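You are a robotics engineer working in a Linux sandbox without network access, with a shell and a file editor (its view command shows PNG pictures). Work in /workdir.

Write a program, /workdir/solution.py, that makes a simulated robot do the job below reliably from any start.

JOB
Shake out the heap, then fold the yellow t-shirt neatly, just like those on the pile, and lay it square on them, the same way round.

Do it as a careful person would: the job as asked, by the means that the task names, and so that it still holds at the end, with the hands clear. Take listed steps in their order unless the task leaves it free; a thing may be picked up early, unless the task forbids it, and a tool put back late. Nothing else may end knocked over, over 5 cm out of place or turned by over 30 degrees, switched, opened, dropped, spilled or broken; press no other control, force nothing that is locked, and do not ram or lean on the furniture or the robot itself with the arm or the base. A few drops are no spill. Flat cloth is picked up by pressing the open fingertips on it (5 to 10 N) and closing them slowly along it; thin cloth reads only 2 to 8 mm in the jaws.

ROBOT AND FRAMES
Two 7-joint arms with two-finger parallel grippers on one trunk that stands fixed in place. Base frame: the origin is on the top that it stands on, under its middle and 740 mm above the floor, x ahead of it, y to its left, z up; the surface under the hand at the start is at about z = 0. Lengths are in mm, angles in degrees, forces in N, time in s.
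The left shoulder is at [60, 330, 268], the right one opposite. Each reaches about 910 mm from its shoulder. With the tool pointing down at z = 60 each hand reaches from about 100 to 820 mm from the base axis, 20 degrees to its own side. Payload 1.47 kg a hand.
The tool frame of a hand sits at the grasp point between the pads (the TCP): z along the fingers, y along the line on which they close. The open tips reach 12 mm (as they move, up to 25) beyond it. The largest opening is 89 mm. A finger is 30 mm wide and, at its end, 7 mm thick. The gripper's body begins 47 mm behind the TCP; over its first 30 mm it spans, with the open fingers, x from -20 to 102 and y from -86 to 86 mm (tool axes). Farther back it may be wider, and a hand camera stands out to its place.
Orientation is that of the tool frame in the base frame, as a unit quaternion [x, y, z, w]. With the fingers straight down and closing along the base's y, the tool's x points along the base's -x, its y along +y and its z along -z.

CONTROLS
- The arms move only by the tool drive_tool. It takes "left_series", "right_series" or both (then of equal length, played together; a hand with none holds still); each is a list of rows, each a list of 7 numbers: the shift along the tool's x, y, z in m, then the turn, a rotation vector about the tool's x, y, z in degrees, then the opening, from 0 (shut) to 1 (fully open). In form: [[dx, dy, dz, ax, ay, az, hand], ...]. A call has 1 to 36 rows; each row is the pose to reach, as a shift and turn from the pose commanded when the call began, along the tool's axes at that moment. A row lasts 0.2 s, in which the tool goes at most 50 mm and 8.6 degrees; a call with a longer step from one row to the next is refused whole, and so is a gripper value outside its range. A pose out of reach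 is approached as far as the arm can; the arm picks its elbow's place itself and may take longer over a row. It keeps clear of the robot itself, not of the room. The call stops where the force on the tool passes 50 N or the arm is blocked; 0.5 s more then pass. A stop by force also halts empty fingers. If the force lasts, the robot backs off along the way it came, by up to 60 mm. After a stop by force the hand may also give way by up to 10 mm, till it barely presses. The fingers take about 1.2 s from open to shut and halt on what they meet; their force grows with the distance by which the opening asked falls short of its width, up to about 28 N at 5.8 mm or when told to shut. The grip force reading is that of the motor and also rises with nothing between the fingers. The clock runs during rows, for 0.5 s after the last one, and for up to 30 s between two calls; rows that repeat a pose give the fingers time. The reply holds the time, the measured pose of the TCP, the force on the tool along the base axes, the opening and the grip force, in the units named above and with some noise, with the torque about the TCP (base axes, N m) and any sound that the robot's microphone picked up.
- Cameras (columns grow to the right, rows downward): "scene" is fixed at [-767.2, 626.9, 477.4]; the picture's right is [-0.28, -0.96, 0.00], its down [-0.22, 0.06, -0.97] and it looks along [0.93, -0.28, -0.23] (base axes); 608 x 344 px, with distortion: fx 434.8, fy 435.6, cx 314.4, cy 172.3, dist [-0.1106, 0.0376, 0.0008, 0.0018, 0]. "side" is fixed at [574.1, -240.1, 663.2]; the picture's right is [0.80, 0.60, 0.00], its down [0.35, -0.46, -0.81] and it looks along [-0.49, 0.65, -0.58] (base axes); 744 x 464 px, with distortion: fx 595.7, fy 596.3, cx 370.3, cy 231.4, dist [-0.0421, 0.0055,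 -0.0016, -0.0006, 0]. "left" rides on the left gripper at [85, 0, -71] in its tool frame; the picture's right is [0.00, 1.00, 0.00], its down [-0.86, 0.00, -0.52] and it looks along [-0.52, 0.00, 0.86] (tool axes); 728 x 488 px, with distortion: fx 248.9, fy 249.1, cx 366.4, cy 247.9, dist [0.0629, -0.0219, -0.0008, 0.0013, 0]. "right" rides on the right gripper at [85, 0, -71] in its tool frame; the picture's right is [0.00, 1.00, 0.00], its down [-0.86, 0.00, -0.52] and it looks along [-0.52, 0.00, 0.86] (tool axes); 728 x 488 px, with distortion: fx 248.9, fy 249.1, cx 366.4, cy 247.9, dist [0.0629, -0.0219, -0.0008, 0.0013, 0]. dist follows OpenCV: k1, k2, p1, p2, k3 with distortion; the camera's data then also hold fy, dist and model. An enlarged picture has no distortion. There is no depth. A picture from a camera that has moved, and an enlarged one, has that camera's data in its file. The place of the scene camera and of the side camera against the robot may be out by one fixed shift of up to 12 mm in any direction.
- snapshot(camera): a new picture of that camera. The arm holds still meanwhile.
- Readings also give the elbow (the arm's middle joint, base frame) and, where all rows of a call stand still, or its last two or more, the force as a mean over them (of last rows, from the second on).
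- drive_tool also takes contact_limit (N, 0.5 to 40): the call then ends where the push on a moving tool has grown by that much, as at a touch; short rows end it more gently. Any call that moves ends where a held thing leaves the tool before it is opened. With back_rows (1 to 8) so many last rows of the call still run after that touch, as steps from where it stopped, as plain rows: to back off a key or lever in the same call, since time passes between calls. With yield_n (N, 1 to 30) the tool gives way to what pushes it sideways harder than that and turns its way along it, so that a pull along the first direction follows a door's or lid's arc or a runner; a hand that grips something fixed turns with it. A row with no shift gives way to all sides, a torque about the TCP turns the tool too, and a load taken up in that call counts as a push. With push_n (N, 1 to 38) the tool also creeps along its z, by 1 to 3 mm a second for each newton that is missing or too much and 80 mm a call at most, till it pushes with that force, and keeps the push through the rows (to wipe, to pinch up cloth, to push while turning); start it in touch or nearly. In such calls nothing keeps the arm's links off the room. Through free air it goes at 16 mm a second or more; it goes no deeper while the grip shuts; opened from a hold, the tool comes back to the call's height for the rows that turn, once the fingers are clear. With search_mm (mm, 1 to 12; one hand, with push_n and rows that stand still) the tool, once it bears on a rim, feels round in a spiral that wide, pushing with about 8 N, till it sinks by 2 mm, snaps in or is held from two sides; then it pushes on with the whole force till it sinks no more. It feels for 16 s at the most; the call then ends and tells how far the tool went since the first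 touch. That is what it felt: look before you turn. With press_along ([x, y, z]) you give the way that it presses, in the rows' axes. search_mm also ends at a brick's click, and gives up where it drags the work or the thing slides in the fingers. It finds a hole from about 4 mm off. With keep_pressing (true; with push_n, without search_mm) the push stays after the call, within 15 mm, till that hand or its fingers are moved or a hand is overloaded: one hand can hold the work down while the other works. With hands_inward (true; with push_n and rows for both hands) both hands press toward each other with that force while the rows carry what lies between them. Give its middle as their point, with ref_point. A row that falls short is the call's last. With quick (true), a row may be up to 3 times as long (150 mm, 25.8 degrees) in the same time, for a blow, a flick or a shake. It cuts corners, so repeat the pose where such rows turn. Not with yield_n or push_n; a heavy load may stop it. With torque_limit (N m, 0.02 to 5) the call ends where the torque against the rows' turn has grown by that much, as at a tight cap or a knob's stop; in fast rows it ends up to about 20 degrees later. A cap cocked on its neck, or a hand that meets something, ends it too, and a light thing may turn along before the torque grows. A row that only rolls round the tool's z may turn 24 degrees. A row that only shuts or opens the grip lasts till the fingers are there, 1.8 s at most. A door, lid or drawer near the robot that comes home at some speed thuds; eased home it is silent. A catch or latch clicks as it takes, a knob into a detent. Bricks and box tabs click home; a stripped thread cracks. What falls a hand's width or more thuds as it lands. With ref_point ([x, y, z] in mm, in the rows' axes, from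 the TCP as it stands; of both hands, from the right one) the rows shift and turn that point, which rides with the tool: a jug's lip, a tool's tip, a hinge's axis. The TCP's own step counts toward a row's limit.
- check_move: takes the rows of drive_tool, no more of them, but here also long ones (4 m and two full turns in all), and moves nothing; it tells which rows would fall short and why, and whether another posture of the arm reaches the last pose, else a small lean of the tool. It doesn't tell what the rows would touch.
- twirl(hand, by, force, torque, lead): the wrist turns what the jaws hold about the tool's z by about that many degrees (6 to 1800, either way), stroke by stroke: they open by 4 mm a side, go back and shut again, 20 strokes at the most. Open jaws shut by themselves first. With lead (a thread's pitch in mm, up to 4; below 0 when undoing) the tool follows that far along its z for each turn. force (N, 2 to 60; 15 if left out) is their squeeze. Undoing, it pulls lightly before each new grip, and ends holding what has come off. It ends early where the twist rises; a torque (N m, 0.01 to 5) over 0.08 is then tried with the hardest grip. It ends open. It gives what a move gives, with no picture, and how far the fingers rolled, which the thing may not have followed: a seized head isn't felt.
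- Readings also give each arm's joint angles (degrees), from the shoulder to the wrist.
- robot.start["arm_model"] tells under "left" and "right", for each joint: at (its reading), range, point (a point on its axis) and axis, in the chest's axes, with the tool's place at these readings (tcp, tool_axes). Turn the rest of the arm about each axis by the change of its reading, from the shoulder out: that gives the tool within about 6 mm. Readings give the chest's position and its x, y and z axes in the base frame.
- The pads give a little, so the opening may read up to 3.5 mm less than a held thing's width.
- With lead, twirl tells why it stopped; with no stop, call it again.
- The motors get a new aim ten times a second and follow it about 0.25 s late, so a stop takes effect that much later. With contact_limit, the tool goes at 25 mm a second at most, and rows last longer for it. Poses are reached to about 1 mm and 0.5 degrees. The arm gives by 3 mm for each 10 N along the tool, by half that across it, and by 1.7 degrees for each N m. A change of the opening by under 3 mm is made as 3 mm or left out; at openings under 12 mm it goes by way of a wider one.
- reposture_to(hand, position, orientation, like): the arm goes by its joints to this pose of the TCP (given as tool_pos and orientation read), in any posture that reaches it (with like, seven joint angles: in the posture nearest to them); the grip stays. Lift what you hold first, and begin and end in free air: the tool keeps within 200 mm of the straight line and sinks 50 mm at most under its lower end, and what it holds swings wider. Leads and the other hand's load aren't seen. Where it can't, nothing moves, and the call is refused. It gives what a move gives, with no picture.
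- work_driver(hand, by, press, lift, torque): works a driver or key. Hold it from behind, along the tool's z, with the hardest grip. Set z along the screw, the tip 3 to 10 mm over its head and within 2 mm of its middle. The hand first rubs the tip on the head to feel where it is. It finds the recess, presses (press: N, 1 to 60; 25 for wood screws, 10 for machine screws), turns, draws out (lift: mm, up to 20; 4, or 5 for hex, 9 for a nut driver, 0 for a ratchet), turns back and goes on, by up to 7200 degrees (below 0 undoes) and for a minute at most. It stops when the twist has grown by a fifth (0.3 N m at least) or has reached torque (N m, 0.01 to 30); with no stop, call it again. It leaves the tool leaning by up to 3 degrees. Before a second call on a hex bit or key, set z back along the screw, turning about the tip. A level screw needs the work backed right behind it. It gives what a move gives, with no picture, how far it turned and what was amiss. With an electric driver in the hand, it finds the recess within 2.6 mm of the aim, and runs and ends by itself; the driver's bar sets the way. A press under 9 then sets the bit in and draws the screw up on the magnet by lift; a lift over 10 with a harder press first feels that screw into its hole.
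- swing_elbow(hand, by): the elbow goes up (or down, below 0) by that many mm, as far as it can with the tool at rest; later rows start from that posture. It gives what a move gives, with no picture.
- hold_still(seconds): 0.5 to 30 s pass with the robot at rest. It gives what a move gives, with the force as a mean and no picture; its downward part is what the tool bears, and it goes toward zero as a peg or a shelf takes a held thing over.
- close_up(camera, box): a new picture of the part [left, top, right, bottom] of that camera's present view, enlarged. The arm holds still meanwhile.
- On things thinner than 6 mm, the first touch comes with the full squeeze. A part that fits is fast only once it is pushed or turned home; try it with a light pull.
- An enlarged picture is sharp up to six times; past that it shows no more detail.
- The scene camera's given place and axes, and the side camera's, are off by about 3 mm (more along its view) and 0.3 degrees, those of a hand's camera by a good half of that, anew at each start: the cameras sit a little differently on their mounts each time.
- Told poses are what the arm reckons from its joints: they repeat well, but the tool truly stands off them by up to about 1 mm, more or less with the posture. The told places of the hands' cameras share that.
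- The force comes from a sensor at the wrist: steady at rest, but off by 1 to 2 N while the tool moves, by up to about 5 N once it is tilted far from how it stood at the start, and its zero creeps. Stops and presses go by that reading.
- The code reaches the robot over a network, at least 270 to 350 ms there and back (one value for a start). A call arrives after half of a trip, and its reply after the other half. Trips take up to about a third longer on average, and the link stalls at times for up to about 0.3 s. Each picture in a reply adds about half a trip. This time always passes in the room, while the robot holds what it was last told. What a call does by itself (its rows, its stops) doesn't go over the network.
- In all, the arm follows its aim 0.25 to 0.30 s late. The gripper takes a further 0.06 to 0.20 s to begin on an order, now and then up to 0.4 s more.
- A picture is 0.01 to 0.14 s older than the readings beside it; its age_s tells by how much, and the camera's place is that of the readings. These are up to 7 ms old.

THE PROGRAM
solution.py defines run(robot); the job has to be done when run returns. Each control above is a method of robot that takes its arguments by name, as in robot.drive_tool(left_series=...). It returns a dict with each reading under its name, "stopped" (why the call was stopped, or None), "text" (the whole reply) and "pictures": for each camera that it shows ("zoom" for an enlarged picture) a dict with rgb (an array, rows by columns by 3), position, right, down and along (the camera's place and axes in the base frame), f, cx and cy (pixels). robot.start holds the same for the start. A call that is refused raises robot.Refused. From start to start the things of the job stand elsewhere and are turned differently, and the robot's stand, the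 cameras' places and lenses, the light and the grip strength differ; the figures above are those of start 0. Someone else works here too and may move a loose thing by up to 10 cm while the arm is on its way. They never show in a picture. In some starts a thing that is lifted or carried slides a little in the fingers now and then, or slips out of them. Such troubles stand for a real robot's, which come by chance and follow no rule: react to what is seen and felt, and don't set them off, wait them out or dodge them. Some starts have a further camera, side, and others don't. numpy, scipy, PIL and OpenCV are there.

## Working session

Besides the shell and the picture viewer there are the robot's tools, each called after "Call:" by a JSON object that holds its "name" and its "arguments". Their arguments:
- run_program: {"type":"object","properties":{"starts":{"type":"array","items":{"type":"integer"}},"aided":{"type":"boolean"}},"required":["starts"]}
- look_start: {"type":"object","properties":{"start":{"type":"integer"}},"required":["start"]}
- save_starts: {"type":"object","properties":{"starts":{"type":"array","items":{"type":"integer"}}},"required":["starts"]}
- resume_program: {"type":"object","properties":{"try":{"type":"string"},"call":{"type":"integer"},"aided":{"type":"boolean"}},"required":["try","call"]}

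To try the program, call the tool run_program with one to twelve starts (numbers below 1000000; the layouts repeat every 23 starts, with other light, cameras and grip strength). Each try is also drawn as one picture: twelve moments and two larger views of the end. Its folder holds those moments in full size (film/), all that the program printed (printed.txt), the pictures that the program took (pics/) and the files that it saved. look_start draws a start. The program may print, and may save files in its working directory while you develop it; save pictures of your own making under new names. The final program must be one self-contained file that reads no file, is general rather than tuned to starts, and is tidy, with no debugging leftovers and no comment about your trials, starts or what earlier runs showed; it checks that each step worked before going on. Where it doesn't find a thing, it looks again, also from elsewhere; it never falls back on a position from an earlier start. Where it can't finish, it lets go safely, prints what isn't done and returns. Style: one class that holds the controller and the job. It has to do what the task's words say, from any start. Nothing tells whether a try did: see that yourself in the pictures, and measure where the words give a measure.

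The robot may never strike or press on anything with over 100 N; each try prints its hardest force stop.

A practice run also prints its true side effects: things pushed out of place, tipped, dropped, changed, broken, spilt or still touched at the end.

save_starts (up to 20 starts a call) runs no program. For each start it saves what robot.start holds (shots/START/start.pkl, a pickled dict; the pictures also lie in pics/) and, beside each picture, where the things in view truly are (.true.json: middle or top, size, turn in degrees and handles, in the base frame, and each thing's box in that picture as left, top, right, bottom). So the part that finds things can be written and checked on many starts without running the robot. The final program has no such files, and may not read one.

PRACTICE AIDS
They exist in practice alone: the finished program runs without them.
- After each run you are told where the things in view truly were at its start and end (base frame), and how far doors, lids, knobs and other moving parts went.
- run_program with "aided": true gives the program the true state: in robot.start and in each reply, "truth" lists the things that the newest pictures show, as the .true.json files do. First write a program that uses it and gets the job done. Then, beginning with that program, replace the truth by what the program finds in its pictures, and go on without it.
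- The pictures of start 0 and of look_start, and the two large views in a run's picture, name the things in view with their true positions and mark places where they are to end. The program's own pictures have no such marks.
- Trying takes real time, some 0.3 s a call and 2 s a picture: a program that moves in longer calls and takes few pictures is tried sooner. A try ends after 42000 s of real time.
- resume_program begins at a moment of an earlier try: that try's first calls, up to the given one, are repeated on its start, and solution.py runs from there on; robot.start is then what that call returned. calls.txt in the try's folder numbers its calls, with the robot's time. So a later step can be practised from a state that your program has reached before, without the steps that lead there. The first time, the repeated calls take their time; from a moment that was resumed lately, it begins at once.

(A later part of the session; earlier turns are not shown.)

View /workdir/viz/m_left.png

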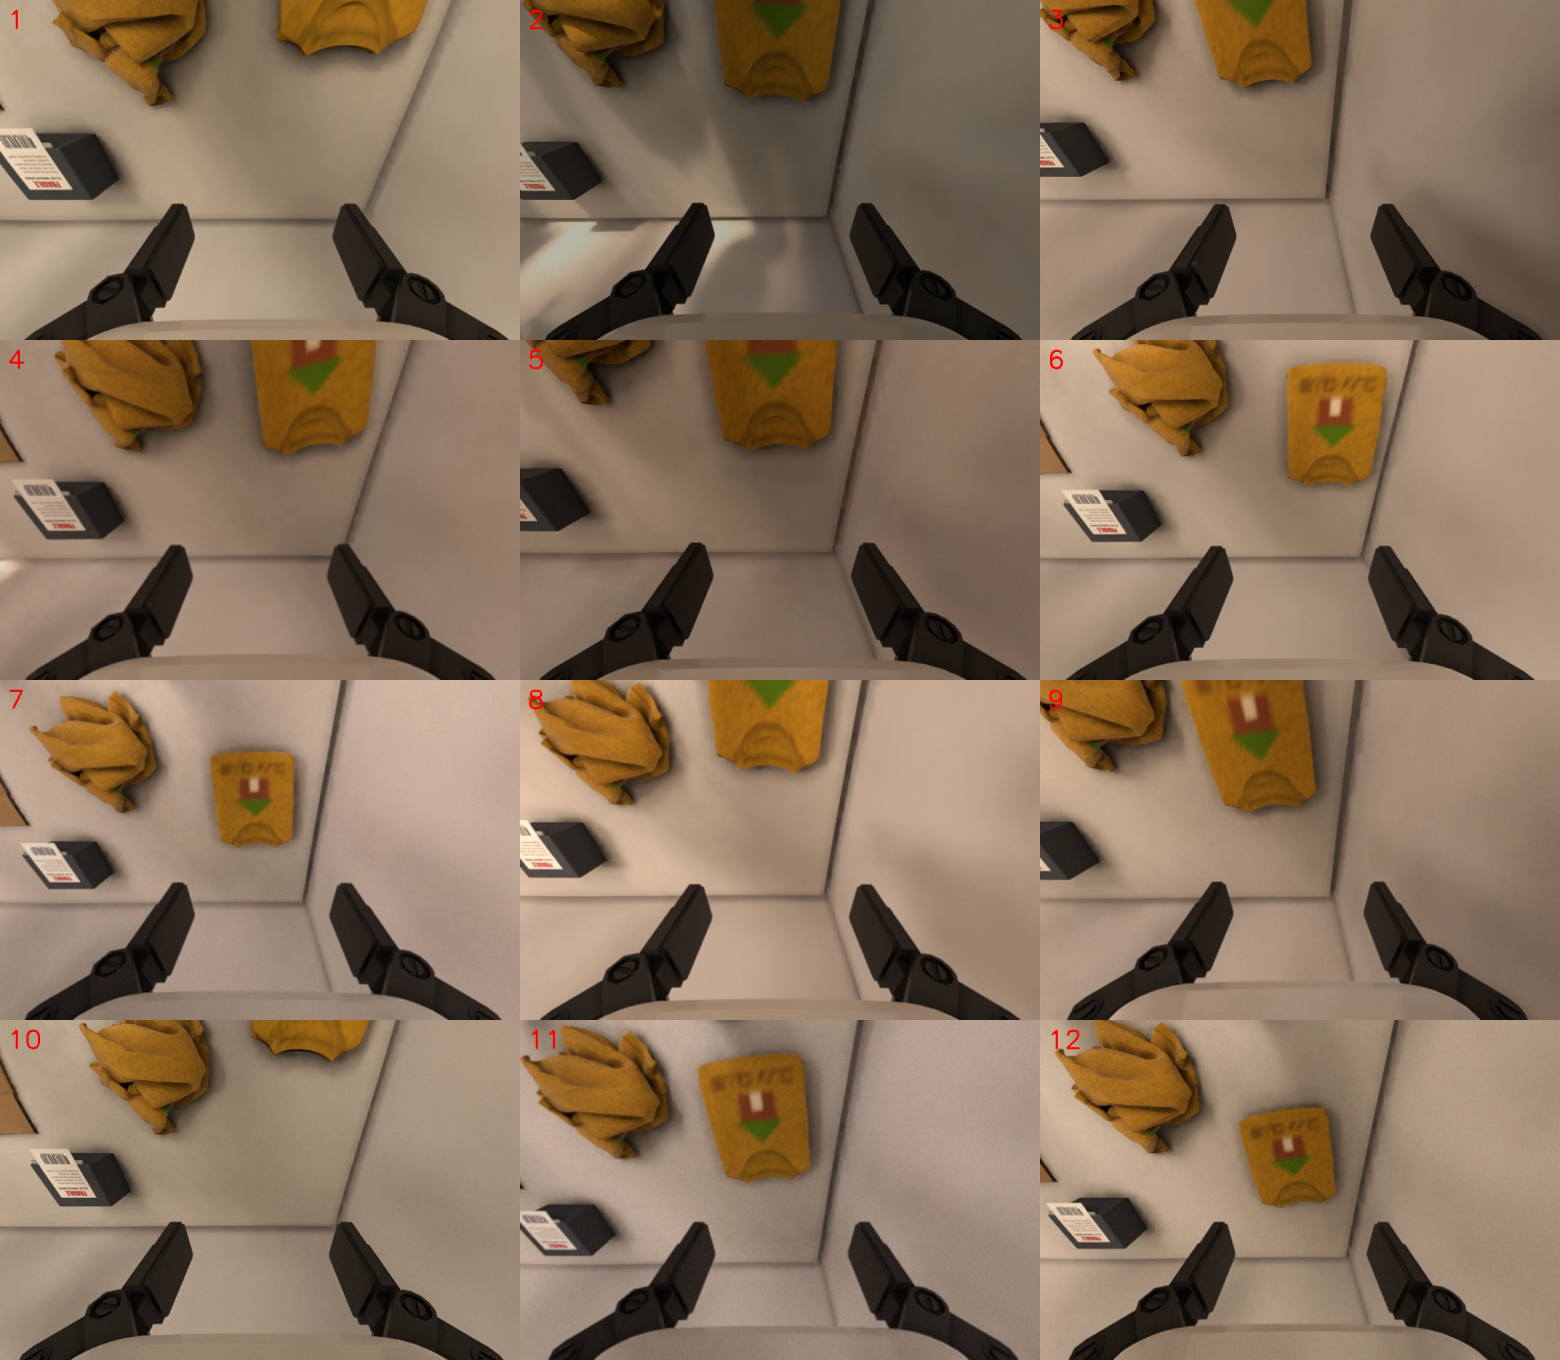

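View /workdir/viz/m_scene.png

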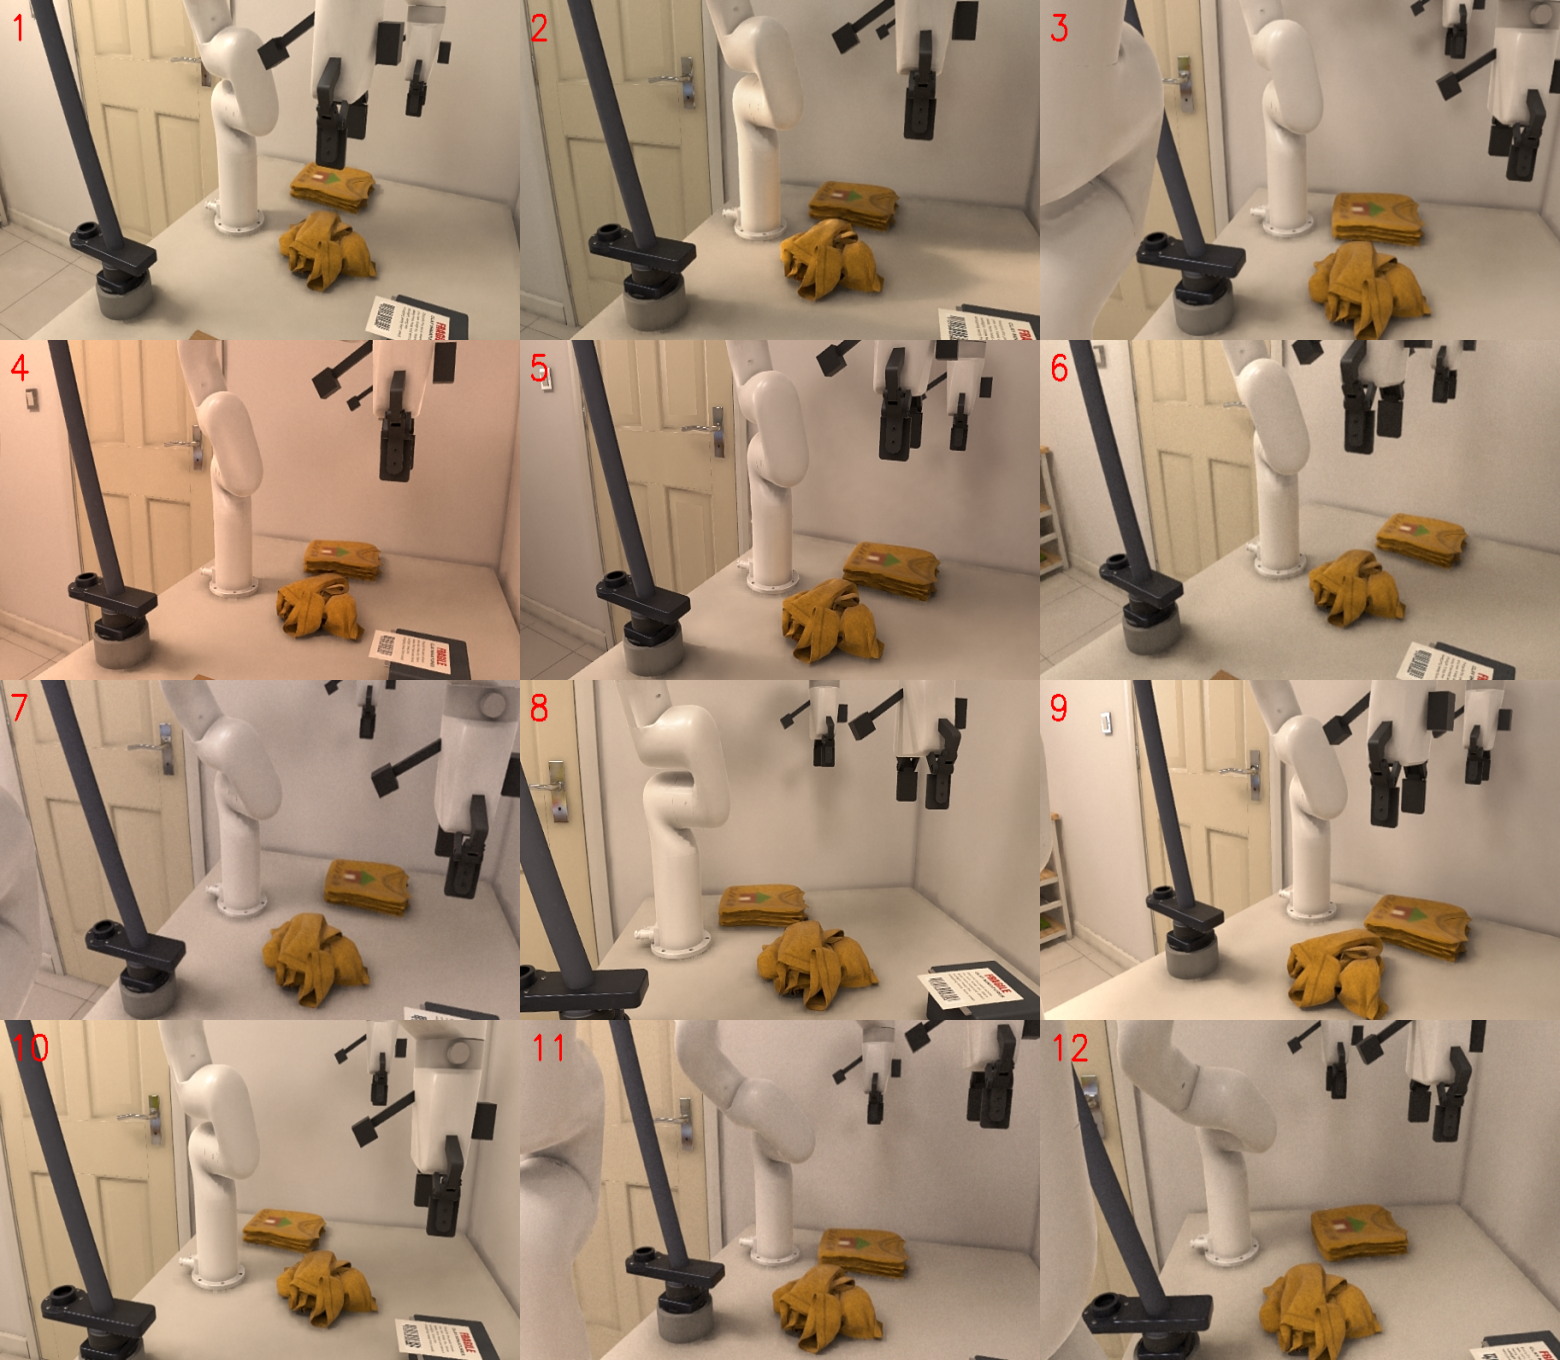

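```bash
cd /workdir; cat > tools/geo.py <<'E'
import numpy as np,cv2,json
def project(cam,P):
    P=np.asarray(P,float); d=P-np.asarray(cam['position'])
    z=d@np.asarray(cam['along']); x=d@np.asarray(cam['right'])/z; y=d@np.asarray(cam['down'])/z
    k1,k2,p1,p2,k3=cam.get('dist',[0]*5)
    r2=x*x+y*y; g=1+k1*r2+k2*r2*r2+k3*r2**3
    xd=x*g+2*p1*x*y+p2*(r2+2*x*x); yd=y*g+p1*(r2+2*y*y)+2*p2*x*y
    u=cam['f']*xd+cam['cx']; v=cam.get('fy',cam['f'])*yd+cam['cy']
    bad=(z<=1)|(r2>3.6)
    return np.where(bad,-1e4,u),np.where(bad,-1e4,v)
def ortho(cam,xr=(-100,800),yr=(-600,800),z=0,res=1.5):
    # rows: x descending (far on top), cols: y descending (left on left)
    xs=np.arange(xr[1],xr[0],-res); ys=np.arange(yr[1],yr[0],-res)
    X,Y=np.meshgrid(xs,ys,indexing='ij')
    u,v=project(cam,np.stack([X,Y,np.full_like(X,z)],-1))
    return cv2.remap(cam['rgb'],u.astype(np.float32),v.astype(np.float32),cv2.INTER_LINEAR)
def grid(im,xr,yr,res,step=100):
    im=np.ascontiguousarray(im)
    for x in range(int(np.ceil(xr[0]/step))*step,xr[1]+1,step):
        r=int((xr[1]-x)/res); cv2.line(im,(0,r),(8,r),(0,0,255),1); cv2.putText(im,str(x),(10,r+4),0,0.4,(0,0,255),1)
        for y in range(int(np.ceil(yr[0]/step))*step,yr[1]+1,step):
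            c=int((yr[1]-y)/res); cv2.circle(im,(c,r),1,(0,0,255),-1)
    for y in range(int(np.ceil(yr[0]/step))*step,yr[1]+1,step):
        c=int((yr[1]-y)/res); cv2.putText(im,str(y),(c-12,12),0,0.4,(0,0,255),1)
    return im
def load(path):
    cam=json.load(open(path[:-4]+'.json')); cam['rgb']=cv2.imread(path)[:,:,::-1].copy(); return cam
E
cat > /tmp/a.py <<'E'
import sys; sys.path.insert(0,'tools')
from geo import *
import pickle,glob
ims=[]
xr=(-100,800);yr=(-600,800)
for s in [0,7,12]:
    st=pickle.load(open(f'shots/{s}/start.pkl','rb'))
    ims.append(np.hstack([grid(ortho(st['pictures'][c],xr,yr,0,2),xr,yr,2) for c in ['left','right']]))
cv2.imwrite('viz/o.png',np.vstack(ims)[:,:,::-1])
for s in range(23):
    for f in glob.glob(f'shots/{s}/pics/*left.true.json'):
        for t in json.load(open(f))['things']:
            if t['name']=='yellow t-shirt':
                c=np.array(t['centre']); n=np.array(t['neck'])-c
                print(s,c,'neck',n,np.degrees(np.arctan2(n[1],n[0])).round(),(np.array(t['own_corners'])-c)[:,:2].tolist(),t['top_z'])
E
python3 /tmp/a.py
```

```text
0 [343. 320.  28.] neck [ 83. -60. -26.] -36.0 [[-51.0, 42.0], [-60.0, -50.0], [-43.0, -87.0], [-7.0, 93.0]] 73.0
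1 [294. 294.  28.] neck [102.  -1. -26.] -1.0 [[-66.0, 6.0], [-21.0, -74.0], [14.0, -95.0], [-59.0, 73.0]] 73.0
2 [246. 215.  28.] neck [ 96. -33. -26.] -19.0 [[-61.0, 26.0], [-43.0, -64.0], [-16.0, -95.0], [-34.0, 87.0]] 73.0
3 [260. 105.  28.] neck [102.  -7. -26.] -4.0 [[-65.0, 9.0], [-25.0, -74.0], [9.0, -96.0], [-56.0, 75.0]] 73.0
4 [296. 288.  28.] neck [ 90. -49. -26.] -29.0 [[-55.0, 35.0], [-53.0, -57.0], [-31.0, -92.0], [-19.0, 91.0]] 73.0
5 [245. 215.  28.] neck [ 98. -28. -26.] -16.0 [[-62.0, 22.0], [-40.0, -67.0], [-11.0, -96.0], [-38.0, 85.0]] 73.0
6 [263. 307.  28.] neck [102.  -9. -26.] -5.0 [[-65.0, 10.0], [-26.0, -73.0], [8.0, -96.0], [-54.0, 76.0]] 73.0
7 [266. 172.  28.] neck [102.  -5. -26.] -3.0 [[-65.0, 9.0], [-24.0, -73.0], [10.0, -96.0], [-56.0, 75.0]] 73.0
8 [315. 195.  28.] neck [ 97. -31. -26.] -18.0 [[-61.0, 24.0], [-42.0, -66.0], [-14.0, -96.0], [-36.0, 86.0]] 73.0
9 [260. 129.  28.] neck [ 91. -46. -26.] -27.0 [[-57.0, 34.0], [-52.0, -58.0], [-29.0, -92.0], [-22.0, 91.0]] 73.0
10 [305. 305.  28.] neck [101. -17. -26.] -10.0 [[-64.0, 15.0], [-31.0, -71.0], [1.0, -97.0], [-48.0, 80.0]] 73.0
11 [230. 109.  28.] neck [100. -22. -26.] -12.0 [[-63.0, 19.0], [-35.0, -69.0], [-5.0, -96.0], [-43.0, 83.0]] 73.0
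12 [233.  98.  28.] neck [100. -18. -26.] -10.0 [[-63.0, 16.0], [-33.0, -70.0], [-1.0, -97.0], [-46.0, 81.0]] 73.0
13 [323. 189.  28.] neck [102.  -8. -26.] -4.0 [[-65.0, 9.0], [-25.0, -74.0], [8.0, -97.0], [-55.0, 76.0]] 73.0
14 [220. 157.  28.] neck [ 97. -31. -26.] -18.0 [[-61.0, 24.0], [-42.0, -65.0], [-14.0, -96.0], [-36.0, 86.0]] 73.0
15 [226. 111.  28.] neck [100. -19. -26.] -11.0 [[-63.0, 17.0], [-33.0, -70.0], [-2.0, -97.0], [-45.0, 82.0]] 73.0
16 [268. 178.  28.] neck [101. -18. -26.] -10.0 [[-64.0, 16.0], [-32.0, -71.0], [-1.0, -97.0], [-47.0, 81.0]] 73.0
17 [261. 304.  28.] neck [102.  12. -26.] 7.0 [[-65.0, -4.0], [-10.0, -77.0], [28.0, -93.0], [-68.0, 63.0]] 73.0
18 [328. 137.  28.] neck [ 96. -33. -26.] -19.0 [[-60.0, 26.0], [-43.0, -64.0], [-17.0, -95.0], [-33.0, 88.0]] 73.0
19 [341. 138.  28.] neck [ 95. -38. -26.] -22.0 [[-59.0, 28.0], [-46.0, -63.0], [-20.0, -95.0], [-29.0, 88.0]] 73.0
20 [263.  87.  28.] neck [ 94. -40. -26.] -23.0 [[-58.0, 30.0], [-47.0, -61.0], [-23.0, -94.0], [-27.0, 89.0]] 73.0
21 [293. 126.  28.] neck [ 97. -29. -26.] -17.0 [[-62.0, 23.0], [-41.0, -66.0], [-12.0, -96.0], [-38.0, 86.0]] 73.0
22 [340. 347.  28.] neck [ 96. -36. -26.] -21.0 [[-60.0, 27.0], [-45.0, -64.0], [-18.0, -95.0], [-32.0, 87.0]] 73.0
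```

View /workdir/viz/o.png

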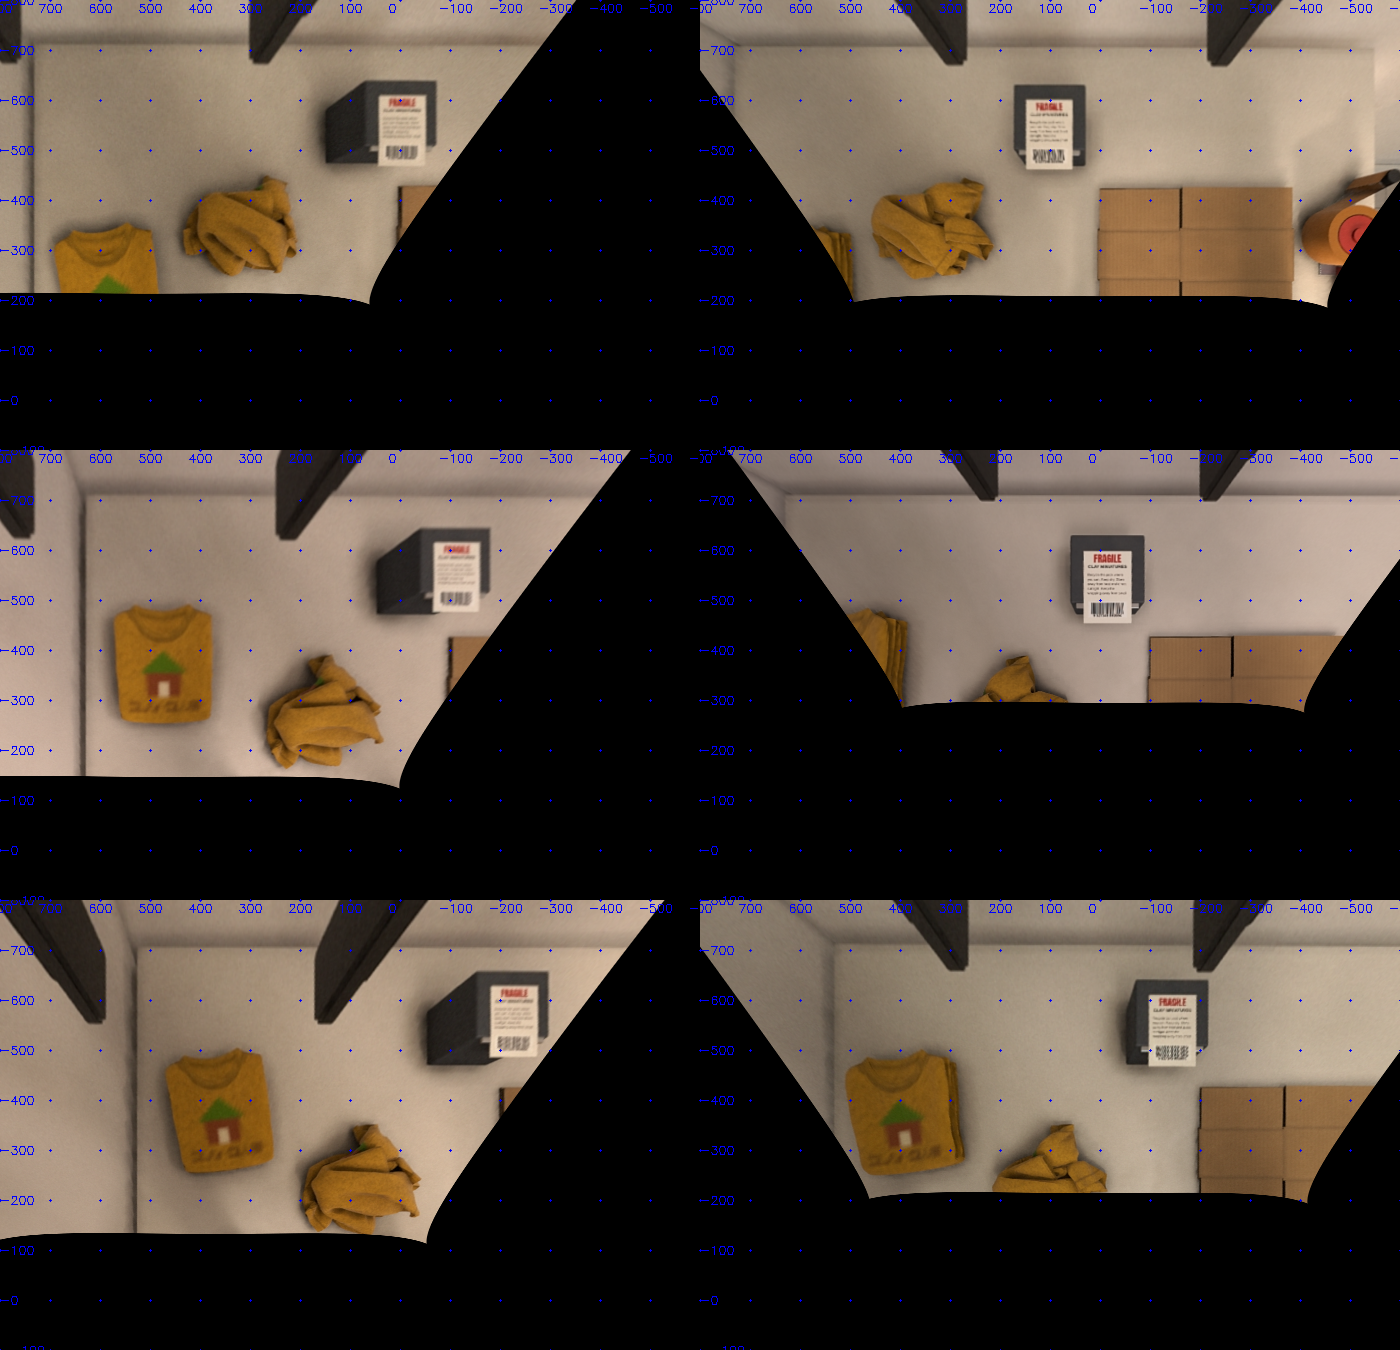

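```bash
cd /workdir; mkdir -p exp; cat > exp/base.py <<'E'
import time, json, pickle, os
import numpy as np, cv2
from scipy.spatial.transform import Rotation as Rot, Slerp
L,R='left','right'
def down(yaw=0.,pitch=0.,roll=0.):
    """fingers down; yaw about z; pitch>0 tips the fingers away from the camera side (forward)"""
    return Rot.from_euler('z',yaw,degrees=True)*Rot.from_euler('y',-pitch,degrees=True)*Rot.from_euler('x',roll,degrees=True)*Rot.from_quat([0,1,0,0])
class B:
    def __init__(s,robot):
        s.r=robot; s.st=robot.start; s.t0=time.time()
        s.grip={h:(1.0 if s.st[h+'_gripper_width']>85 else (0.0 if s.st[h+'_gripper_width']<15 else s.st[h+'_gripper_width']/89)) for h in (L,R)}
        s.n=0
    def pos(s,h): return np.array(s.st[h+'_tool_pos'],float)
    def rot(s,h): return Rot.from_quat(s.st[h+'_orientation'])
    def log(s,tag=''):
        st=s.st
        print(f"[{s.n} {st['time_s']:.1f}s real {time.time()-s.t0:.0f}] {tag} stop={st.get('stopped')} "+' | '.join(f"{h[0]} {st[h+'_tool_pos']} F{st[h+'_contact_force']} w{st[h+'_gripper_width']} g{st[h+'_grasp_force']}" for h in (L,R)),flush=True)
    def call(s,name,**k):
        out=getattr(s.r,name)(**k); s.n+=1
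        if 'left_tool_pos' in out: s.st=out
        return out
    def shirt(s):
        for t in s.st.get('truth',[]) if isinstance(s.st.get('truth'),list) else s.st.get('truth',{}).get('things',[]):
            if t['name']=='yellow t-shirt': return t
    def play(s,tracks,**k):
        """tracks: hand -> list of (pos, rot, grip), one a row"""
        n=len(next(iter(tracks.values())))
        for i in range(0,n,36):
            a={}
            for h,tr in tracks.items():
                p0,r0=s.pos(h),s.rot(h)
                a[h+'_series']=[[*(r0.inv().apply(p-p0)/1000).tolist(),*(r0.inv()*r).as_rotvec(degrees=True).tolist(),float(g)] for p,r,g in tr[i:i+36]]
                s.grip[h]=tr[i:i+36][-1][2]
            s.call('drive_tool',**a,**k)
            if s.st.get('stopped'): break
        return s.st
    def path(s,legs,step=40.,turn=7.5,**k):
        """legs: list of dict hand -> (pos|None, rot|None[, grip])"""
        hands=[h for h in (L,R) if any(h in l for l in legs)]
        cur={h:(s.pos(h),s.rot(h),s.grip[h]) for h in hands}
        tr={h:[] for h in hands}
        for leg in legs:
            goal={}
            for h in hands:
                g=list(leg.get(h,()))+[None]*3
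                goal[h]=(cur[h][0] if g[0] is None else np.array(g[0],float),cur[h][1] if g[1] is None else g[1],cur[h][2] if g[2] is None else g[2])
            n=leg.get('n',1)
            for h in hands:
                n=max(n,int(np.ceil(np.linalg.norm(goal[h][0]-cur[h][0])/leg.get('step',step))),int(np.ceil(np.degrees((cur[h][1].inv()*goal[h][1]).magnitude())/leg.get('turn',turn))))
            for h in hands:
                rv=(cur[h][1].inv()*goal[h][1]).as_rotvec()
                for i in range(1,n+1):
                    f=i/n
                    tr[h].append((cur[h][0]+f*(goal[h][0]-cur[h][0]),cur[h][1]*Rot.from_rotvec(rv*f),cur[h][2]+f*(goal[h][2]-cur[h][2])))
            cur=goal
        return s.play(tr,**k)
    def go(s,h,p=None,r=None,g=None,**k): return s.path([{h:(p,r,g)}],**k)
    def snap(s,c): 
        o=s.call('snapshot',camera=c); return o['pictures'][c]
    def touch(s,h,depth=40,lim=4):
        return s.go(h,s.pos(h)+s.rot(h).apply([0,0,depth]),step=5,contact_limit=lim)
    def pinch(s,h,push=7,n=10):
        p,r=s.pos(h),s.rot(h); g0=s.grip[h]
        s.play({h:[(p,r,g0)]*2+[(p,r,g0*(1-(i+1)/n)) for i in range(n)]+[(p,r,0)]*2},push_n=push)
E
cat > exp/e1.py <<'E'
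def run(robot):
    b=B(robot); print(os.getcwd(), os.listdir('.'))
    print(b.shirt())
    t=b.shirt(); c=np.array(t['centre']); nk=np.array(t['neck'])
    b.path([{L:([c[0]+20,c[1],260],down(0,-25)),R:([350,-250,400],down())}]); b.log('look'); print(b.st['text']); print(list(b.st['pictures']))
    z=b.call('close_up',camera='left',box=[214,80,514,330]); print({k:(v if k!='rgb' else v.shape) for k,v in z['pictures']['zoom'].items()}); b.log('zoom')
    g=c+(nk-c)*0.85
    b.go(L,[g[0],g[1],100],down(),0.7); b.log('above')
    b.go(L,[g[0],g[1],45]); b.touch(L,45); b.log('touch'); print(b.st['text'])
    b.pinch(L); b.log('pinch'); print(b.st['text'])
    b.go(L,[g[0],g[1],300],step=30); b.log('lift')
    b.go(L,[380,g[1],620],down(0,20),step=30); b.log('lift'); print(b.shirt())
    b.go(R,[350,-220,330],down(90,59)); b.log('rlook'); print(b.st['text'])
    b.snap(R); b.snap('scene'); print(b.shirt())
E
cat exp/base.py exp/e1.py > solution.py
```

```text
(no output)
```

Call:
{"name": "run_program", "arguments": {"starts": [7], "aided": true}}

```text
start 7: the program ran to its end; ended at 30 s after 11 calls; force stops 0; side effects: cs shirt is still touched; picture: runs/003_start7/film.png
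truly, at the start (base frame, mm): yellow t-shirt middle [266.0, 172.0, 28.0], its own corners (two of the hem, then the upper outer ends) [[201.0, 181.0, 2.0], [242.0, 99.0, 2.0], [276.0, 76.0, 1.0], [210.0, 247.0, 1.0]], the middle of its top edge [368.0, 167.0, 2.0], 20% lying open; address label middle [495.0, -10.0, 75.0], turned -90.0 degrees; label feeder middle [521.0, -10.0, 38.0], turned -90.0 degrees; folded yellow t-shirt middle [365.0, 474.0, 31.0], turned -89.0 degrees; brown carton left top flap middle [382.0, -175.0, 8.0], turned to 0.0 degrees (shut 90.0, open 0.0); folded yellow t-shirt middle [371.0, 474.0, 10.0], turned -89.0 degrees; brown carton front top flap middle [386.0, -205.0, 2.0], turned to 0.0 degrees (shut 90.0, open 0.0); brown carton left wall middle [295.0, -175.0, 8.0], turned to 2.0 degrees (shut 90.0, open 0.0); brown carton middle [295.0, -205.0, 2.0], turned -90.0 degrees; brown carton left bottom flap middle [207.0, -175.0, 8.0], turned to 0.0 degrees (shut 90.0, open 0.0); brown carton front bottom flap middle [204.0, -205.0, 2.0], turned to 0.0 degrees (shut 90.0, open 0.0)
truly, at the end (base frame, mm): yellow t-shirt middle [344.0, 178.0, 477.0], its own corners (two of the hem, then the upper outer ends) [[338.0, 172.0, 260.0], [318.0, 201.0, 294.0], [375.0, 157.0, 470.0], [389.0, 217.0, 414.0]], the middle of its top edge [399.0, 167.0, 604.0], 10% lying open; brown carton left top flap middle [382.0, -175.0, 8.0], turned to 0.0 degrees (shut 90.0, open 0.0); brown carton left wall middle [295.0, -175.0, 8.0], turned to 2.0 degrees (shut 90.0, open 0.0); brown carton front top flap middle [386.0, -205.0, 2.0], turned to 0.0 degrees (shut 90.0, open 0.0); brown carton middle [295.0, -205.0, 2.0], turned -90.0 degrees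; brown carton back top flap middle [386.0, -365.0, 11.0], turned to 0.0 degrees (shut 90.0, open 0.0); brown carton back wall middle [295.0, -365.0, 11.0], turned to 178.0 degrees (shut 90.0, open 0.0); brown carton left bottom flap middle [207.0, -175.0, 8.0], turned to 0.0 degrees (shut 90.0, open 0.0); brown carton front bottom flap middle [204.0, -205.0, 2.0], turned to 0.0 degrees (shut 90.0, open 0.0); address label middle [495.0, -10.0, 75.0], turned -90.0 degrees; brown carton back bottom flap middle [204.0, -365.0, 11.0], turned to 0.0 degrees (shut 90.0, open 0.0); label feeder middle [521.0, -10.0, 38.0], turned -90.0 degrees
truly, parts that move: brown carton left top flap turns from 90 (shut) to 0 (open) degrees: 0 at the start, 0 to 0 on the way, 0 at the end; brown carton front top flap turns from 90 (shut) to 0 (open) degrees: 0 at the start, 0 to 0 on the way, 0 at the end; brown carton left wall turns from 90 (shut) to 0 (open) degrees: 2 at the start, 2 to 2 on the way, 2 at the end; brown carton left bottom flap turns from 90 (shut) to 0 (open) degrees: 0 at the start, 0 to 0 on the way, 0 at the end; brown carton front bottom flap turns from 90 (shut) to 0 (open) degrees: 0 at the start, 0 to 0 on the way, 0 at the end; brown carton back top flap turns from 90 (shut) to 0 (open) degrees: 0 at the start, 0 to 0 on the way, 0 at the end; brown carton back wall turns from 90 (shut) to 0 (open) degrees: 178 at the start, 178 to 178 on the way, 178 at the end; brown carton back bottom flap turns from 90 (shut) to 0 (open) degrees: 0 at the start, 0 to 0 on the way, 0 at the end
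0, 0.0, 0.0]
right_contact_force: [0.2, 0.0, 0.2]
right_mean force: [0.21, 0.08, 0.08]
right_moment: [-0.01, 0.02, 0.0]
right_gripper_width: 88.8
right_grasp_force: 0.1
right_joint angles: [18.8, -32.0, -2.1, 117.7, -1.1, 94.2, -163.1]
right_elbow: [-44.0, -367.1, 544.0]
left joints allow a turn about the tool's z of: [360.0, -10.0]
chest position: [0.1, -0.0, 267.9]
chest axes: [[1.0, 0.0, 0.0001], [0.0, 1.0, 0.0], [-0.0001, 0.0, 1.0]]
[7 22.8s real 158] lift stop=None l [351.8, 168.3, 297.9] F[0.2, -0.2, -0.7] w7.2 g6.8 | r [350.4, -249.4, 400.1] F[0.2, 0.1, 0.1] w88.8 g0.0
[8 25.9s real 186] lift stop=None l [378.9, 166.9, 619.9] F[0.0, -0.2, -0.7] w7.2 g6.5 | r [350.4, -249.3, 400.1] F[0.2, 0.1, 0.0] w88.8 g0.1
{'name': 'yellow t-shirt', 'centre': [345.0, 178.0, 478.0], 'corners': [[317.0, 109.0, 506.0], [426.0, 181.0, 609.0], [341.0, 255.0, 300.0], [280.0, 212.0, 315.0]], 'top_z': 645.0, 'own_corners': [[340.0, 173.0, 261.0], [320.0, 202.0, 295.0], [375.0, 157.0, 471.0], [390.0, 218.0, 414.0]], 'lies_open': 0.1, 'neck': [399.0, 167.0, 605.0]}
[9 29.0s real 213] rlook stop=None l [378.9, 167.1, 619.4] F[0.1, -0.1, -0.6] w7.2 g7.0 | r [349.6, -226.1, 346.8] F[-0.2, -0.1, -0.5] w88.8 g0.1
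time_s: 29.0
left_tool_pos: [378.9, 167.1, 619.4]
left_orientation: [-0.001, 0.984, 0.0, 0.175]
left_contact_force: [0.1, -0.1, -0.6]
left_moment: [0.0, -0.01, 0.0]
left_gripper_width: 7.2
left_grasp_force: 7.0
left_joint angles: [-70.0, -37.6, 39.5, 65.5, 39.4, 119.1, 174.2]
left_elbow: [41.0, 181.0, 525.0]
right_tool_pos: [349.6, -226.1, 346.8]
right_orientation: [-0.496, 0.772, 0.282, 0.279]
right_contact_force: [-0.2, -0.1, -0.5]
right_moment: [0.06, -0.04, -0.02]
right_gripper_width: 88.8
right_grasp_force: 0.1
right_joint angles: [101.4, -115.8, -39.6, 143.6, -53.5, 93.5, -175.3]
right_elbow: [149.0, -599.0, 176.8]
right hand out of reach, approached as far as the arm can: row 11 (row 11: joint 2, 7 at its end (1 is at the shoulder); short by 3.0 mm and 3.0 degrees)
right joints allow a turn about the tool's z of: [360.0, 0.0]
chest position: [0.1, -0.0, 267.9]
chest axes: [[1.0, 0.0002, 0.0], [-0.0002, 1.0, 0.0], [0.0, 0.0, 1.0]]
{'name': 'yellow t-shirt', 'centre': [344.0, 178.0, 477.0], 'corners': [[316.0, 109.0, 506.0], [426.0, 181.0, 609.0], [339.0, 254.0, 299.0], [279.0, 212.0, 315.0]], 'top_z': 644.0, 'own_corners': [[338.0, 171.0, 260.0], [318.0, 201.0, 294.0], [374.0, 157.0, 470.0], [389.0, 217.0, 414.0]], 'lies_open': 0.1, 'neck': [399.0, 168.0, 604.0]}
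```

```bash
cd /workdir; ls runs runs/003_start7 runs/003_start7/*/; cat runs/003_start7/calls.txt | cut -c1-200; head -c 6000 runs/003_start7/printed.txt
```

```text
runs:
003_start7

runs/003_start7:
calls.txt
film
film.png
pics
printed.txt
solution.py

runs/003_start7/film/:
00_0s.png
01_0s.png
02_6s.png
03_6s.png
04_20s.png
05_20s.png
06_26s.png
07_26s.png
08_30s.png
09_30s.png
10_30s.png
11_30s.png

runs/003_start7/pics/:
000_left.json
000_left.png
000_right.json
000_right.png
000_scene.json
000_scene.png
000_side.json
000_side.png
002_zoom.json
002_zoom.png
013_right.json
013_right.png
014_scene.json
014_scene.png
1 3.4 s drive_tool
2 3.7 s close_up
3 5.8 s drive_tool
4 7.1 s drive_tool
5 9.4 s drive_tool
6 19.7 s drive_tool
7 22.8 s drive_tool
8 25.9 s drive_tool
9 29.0 s drive_tool
10 29.4 s snapshot
11 29.9 s snapshot
/workdir/runs/003_start7 ['.link', 'solution.py', 'printed.txt', 'pics']
{'name': 'yellow t-shirt', 'centre': [266.0, 172.0, 28.0], 'corners': [[267.0, 60.0, 11.0], [388.0, 142.0, 8.0], [255.0, 272.0, 38.0], [164.0, 236.0, 13.0]], 'top_z': 73.0, 'own_corners': [[201.0, 181.0, 2.0], [242.0, 99.0, 2.0], [276.0, 76.0, 1.0], [210.0, 247.0, 1.0]], 'lies_open': 0.2, 'neck': [368.0, 167.0, 2.0]}
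[1 3.4s real 2] look stop=None l [284.9, 172.3, 259.6] F[-0.3, 0.1, 0.1] w88.8 g0.2 | r [350.4, -249.4, 400.3] F[0.2, 0.1, 0.0] w88.8 g0.1
time_s: 3.4
left_tool_pos: [284.9, 172.3, 259.6]
left_orientation: [0.0, 0.977, 0.0, -0.215]
left_contact_force: [-0.3, 0.1, 0.1]
left_moment: [-0.01, -0.05, 0.01]
left_gripper_width: 88.8
left_grasp_force: 0.2
left_joint angles: [-59.0, -56.9, 58.5, 126.7, 38.3, 115.2, 162.4]
left_elbow: [-20.1, 109.0, 450.9]
right_tool_pos: [350.4, -249.4, 400.3]
right_orientation: [0.0, 1.0, 0.0, 0.0]
right_contact_force: [0.2, 0.1, 0.0]
right_moment: [-0.02, 0.03, 0.0]
right_gripper_width: 88.8
right_grasp_force: 0.1
right_joint angles: [18.8, -32.0, -2.1, 117.7, -1.1, 94.2, -163.1]
right_elbow: [-44.0, -367.1, 544.0]
left joints allow a turn about the tool's z of: [360.0, -50.0]
right joints allow a turn about the tool's z of: [360.0, -100.0]
chest position: [0.1, -0.0, 267.9]
chest axes: [[1.0, 0.0, 0.0], [0.0, 1.0, 0.0], [0.0, 0.0, 1.0]]
[]
{'position': array([238.8, 171.2, 359.5]), 'right': array([1.e-03, 1.e+00, 4.e-04]), 'down': array([ 0.9939, -0.001 ,  0.1106]), 'along': array([ 1.106e-01,  3.000e-04, -9.939e-01]), 'f': 492.4, 'cx': 369.1, 'cy': 323.7, 'age_s': 0.045, 'rgb': (485, 728, 3)}
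[2 3.4s real 3] zoom stop=None l [284.9, 172.3, 259.6] F[-0.3, 0.1, 0.1] w88.8 g0.2 | r [350.4, -249.4, 400.3] F[0.2, 0.1, 0.0] w88.8 g0.1
[3 5.8s real 4] above stop=None l [352.6, 167.3, 100.5] F[-0.1, -0.2, 0.2] w62.0 g0.1 | r [350.4, -249.4, 400.1] F[0.3, 0.1, 0.0] w88.8 g0.2
[5 9.4s real 24] touch stop=stopped in row 7 (left hand): the force on the tool changed by as much as was asked; the commanded pose now lies on the row's line, as far along as the tool got l [353.7, 168.1, 22.1] F[0.1, 0.0, 1.2] w62.0 g0.6 | r [350.4, -249.4, 400.1] F[0.3, 0.1, 0.1] w88.8 g0.1
time_s: 9.4
left_tool_pos: [353.7, 168.1, 22.1]
left_orientation: [0.001, 1.0, -0.001, -0.004]
left_contact_force: [0.1, 0.0, 1.2]
left_moment: [-0.02, 0.02, 0.0]
left_gripper_width: 62.0
left_grasp_force: 0.6
left_joint angles: [-58.0, -59.3, 94.0, 149.5, 76.3, 62.4, 157.0]
left_elbow: [-29.9, 87.1, 415.0]
right_tool_pos: [350.4, -249.4, 400.1]
right_orientation: [0.0, 1.0, 0.0, 0.0]
right_contact_force: [0.3, 0.1, 0.1]
right_moment: [-0.01, 0.04, 0.0]
right_gripper_width: 88.8
right_grasp_force: 0.1
right_joint angles: [18.8, -32.0, -2.1, 117.7, -1.1, 94.2, -163.1]
right_elbow: [-44.0, -367.1, 544.0]
left joints allow a turn about the tool's z of: [360.0, -10.0]
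chest position: [0.1, -0.0, 267.9]
chest axes: [[1.0, 0.0, 0.0], [0.0, 1.0, 0.0], [0.0, 0.0, 1.0]]
stopped in row 7 (left hand): the force on the tool changed by as much as was asked; the commanded pose now lies on the row's line, as far along as the tool got
[6 19.7s real 127] pinch stop=None l [353.4, 167.6, 24.9] F[-1.7, -0.2, 6.4] w7.2 g7.1 | r [350.4, -249.4, 400.1] F[0.2, 0.0, 0.2] w88.8 g0.1
time_s: 19.7
left_tool_pos: [353.4, 167.6, 24.9]
left_orientation: [0.0, 1.0, 0.0, -0.003]
left_contact_force: [-1.7, -0.2, 6.4]
left_mean force: [-1.28, -0.42, 7.13]
left_moment: [0.06, 0.02, 0.02]
left_gripper_width: 7.2
left_grasp_force: 7.1
left_joint angles: [-57.5, -59.0, 93.4, 149.6, 75.6, 62.4, 157.5]
left_elbow: [-32.1, 89.1, 415.9]
right_tool_pos: [350.4, -249.4, 400.1]
right_orientation: [0.0, 1.0, 0.0, 0.0]
right_contact_force: [0.2, 0.0, 0.2]
right_mean force: [0.21, 0.08, 0.08]
right_moment: [-0.01, 0.02, 0.0]
right_gripper_width: 88.8
right_grasp_force: 0.1
right_joint angles: [18.8, -32.0, -2.1, 117.7, -1.1, 94.2, -163.1]
right_elbow: [-44.0, -367.1, 544.0]
left joints allow a turn about the tool's z of: [360.0, -10.0]
chest position: [0.1, -0.0, 267.9]
chest axes: [[1.0, 0.0, 0.0001], [0.0, 1.0, 0.0], [-0.0001, 0.0, 1.0]]
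[7 22.8s real 158] lift stop=None l [351.8, 168.3, 297.9] F[0.2, -0.2, -0.7] w7.2 g6.8 | r [350.4, -249.4, 400.1] F[0.2, 0.1, 0.1] w88.8 g0.0
[8 25.9s real 186] lift stop=None l [378.9, 166.9, 619.9] F[0.0, -0.2, -0.7] w7.2 g6.5 | r [350.4, -249.3, 400.1] F[0.2, 0.1, 0.0] w88.8 g0.1
{'name': 'yellow t-shirt', 'centre': [345.0, 178.0, 478.0], 'corners': [[317.0, 109.0, 506.0], [426.0, 181.0, 609.0], [341.0, 255.0, 300.0], [280.0, 212.0, 315.0]], 'top_z': 645.0, 'own_corners': [[340.0, 173.0, 261.0], [320.0, 202.0, 295.0], [375.0, 157.0, 471.0], [390.0, 218.0, 414.0]], 'lies_open': 0.1, 'neck': [399.0, 167.0, 605.0]}
[9 29.0s real 213] rlook stop=None l [378.9, 167.1, 619.4] F[0.1, -0.1, -0.6] w7.2 g7.0 | r [349.6, -226.1, 346.8] F[-0.2, -0.1, -0.5] w88.8 g0.1
time_s: 29.0
left_tool_pos: [378.9, 167.1, 619.4]
left_orientation: [-0.001, 0.984, 0.0, 0.175]
left_contact_force: [0.1, -0.1, -0.6]
left_moment: [0.0, -0.01, 0.0]
left_gripper_width: 7.2
left_grasp_force: 7.0
left_joint angles: [-70.0, -37.6, 39.5, 65.5, 39.4, 119.1, 174.2]
left_elbow: [41.0, 181.0, 525.0]
right_tool_pos: [349.6, -226.1, 346.8]
right_orientation: [-0.496, 0.772, 0.282, 0.279]
right_contact_force: [-0.2, -0.1, -0.5]
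right_moment: [0.06, -0.04, -0.02]
right_gripper_width: 88.8
right_grasp_force: 0.1
right_joint angles: [101.4, -115.8, -39.6, 143.6, -53.5, 93.5, -175.3]
right_elbow: [149.0, -599.0, 176.8]
right hand out of reach, approached as far as the arm can: row 11 (row 11: joint 2, 7 at its end (1 is at the shoulder); short by 3.0 mm and 3.0 degrees)
right joints allow a turn about the tool's z of: [360.0, 0.0]
chest position: [0.1, -0.0, 267.9]
chest axes: [[1.0, 0.0002, 0.0], [-0.0002, 1.0, 0.0], [0.0, 0.0, 1.0]]
{'name': 'yellow t-shirt', 'centre': [344.0, 178.0, 477.0], 'corners': [[316.0, 109.0, 506.0], [426.0, 181.0, 609.0], [339.0, 254.0, 299.0], [279.
```

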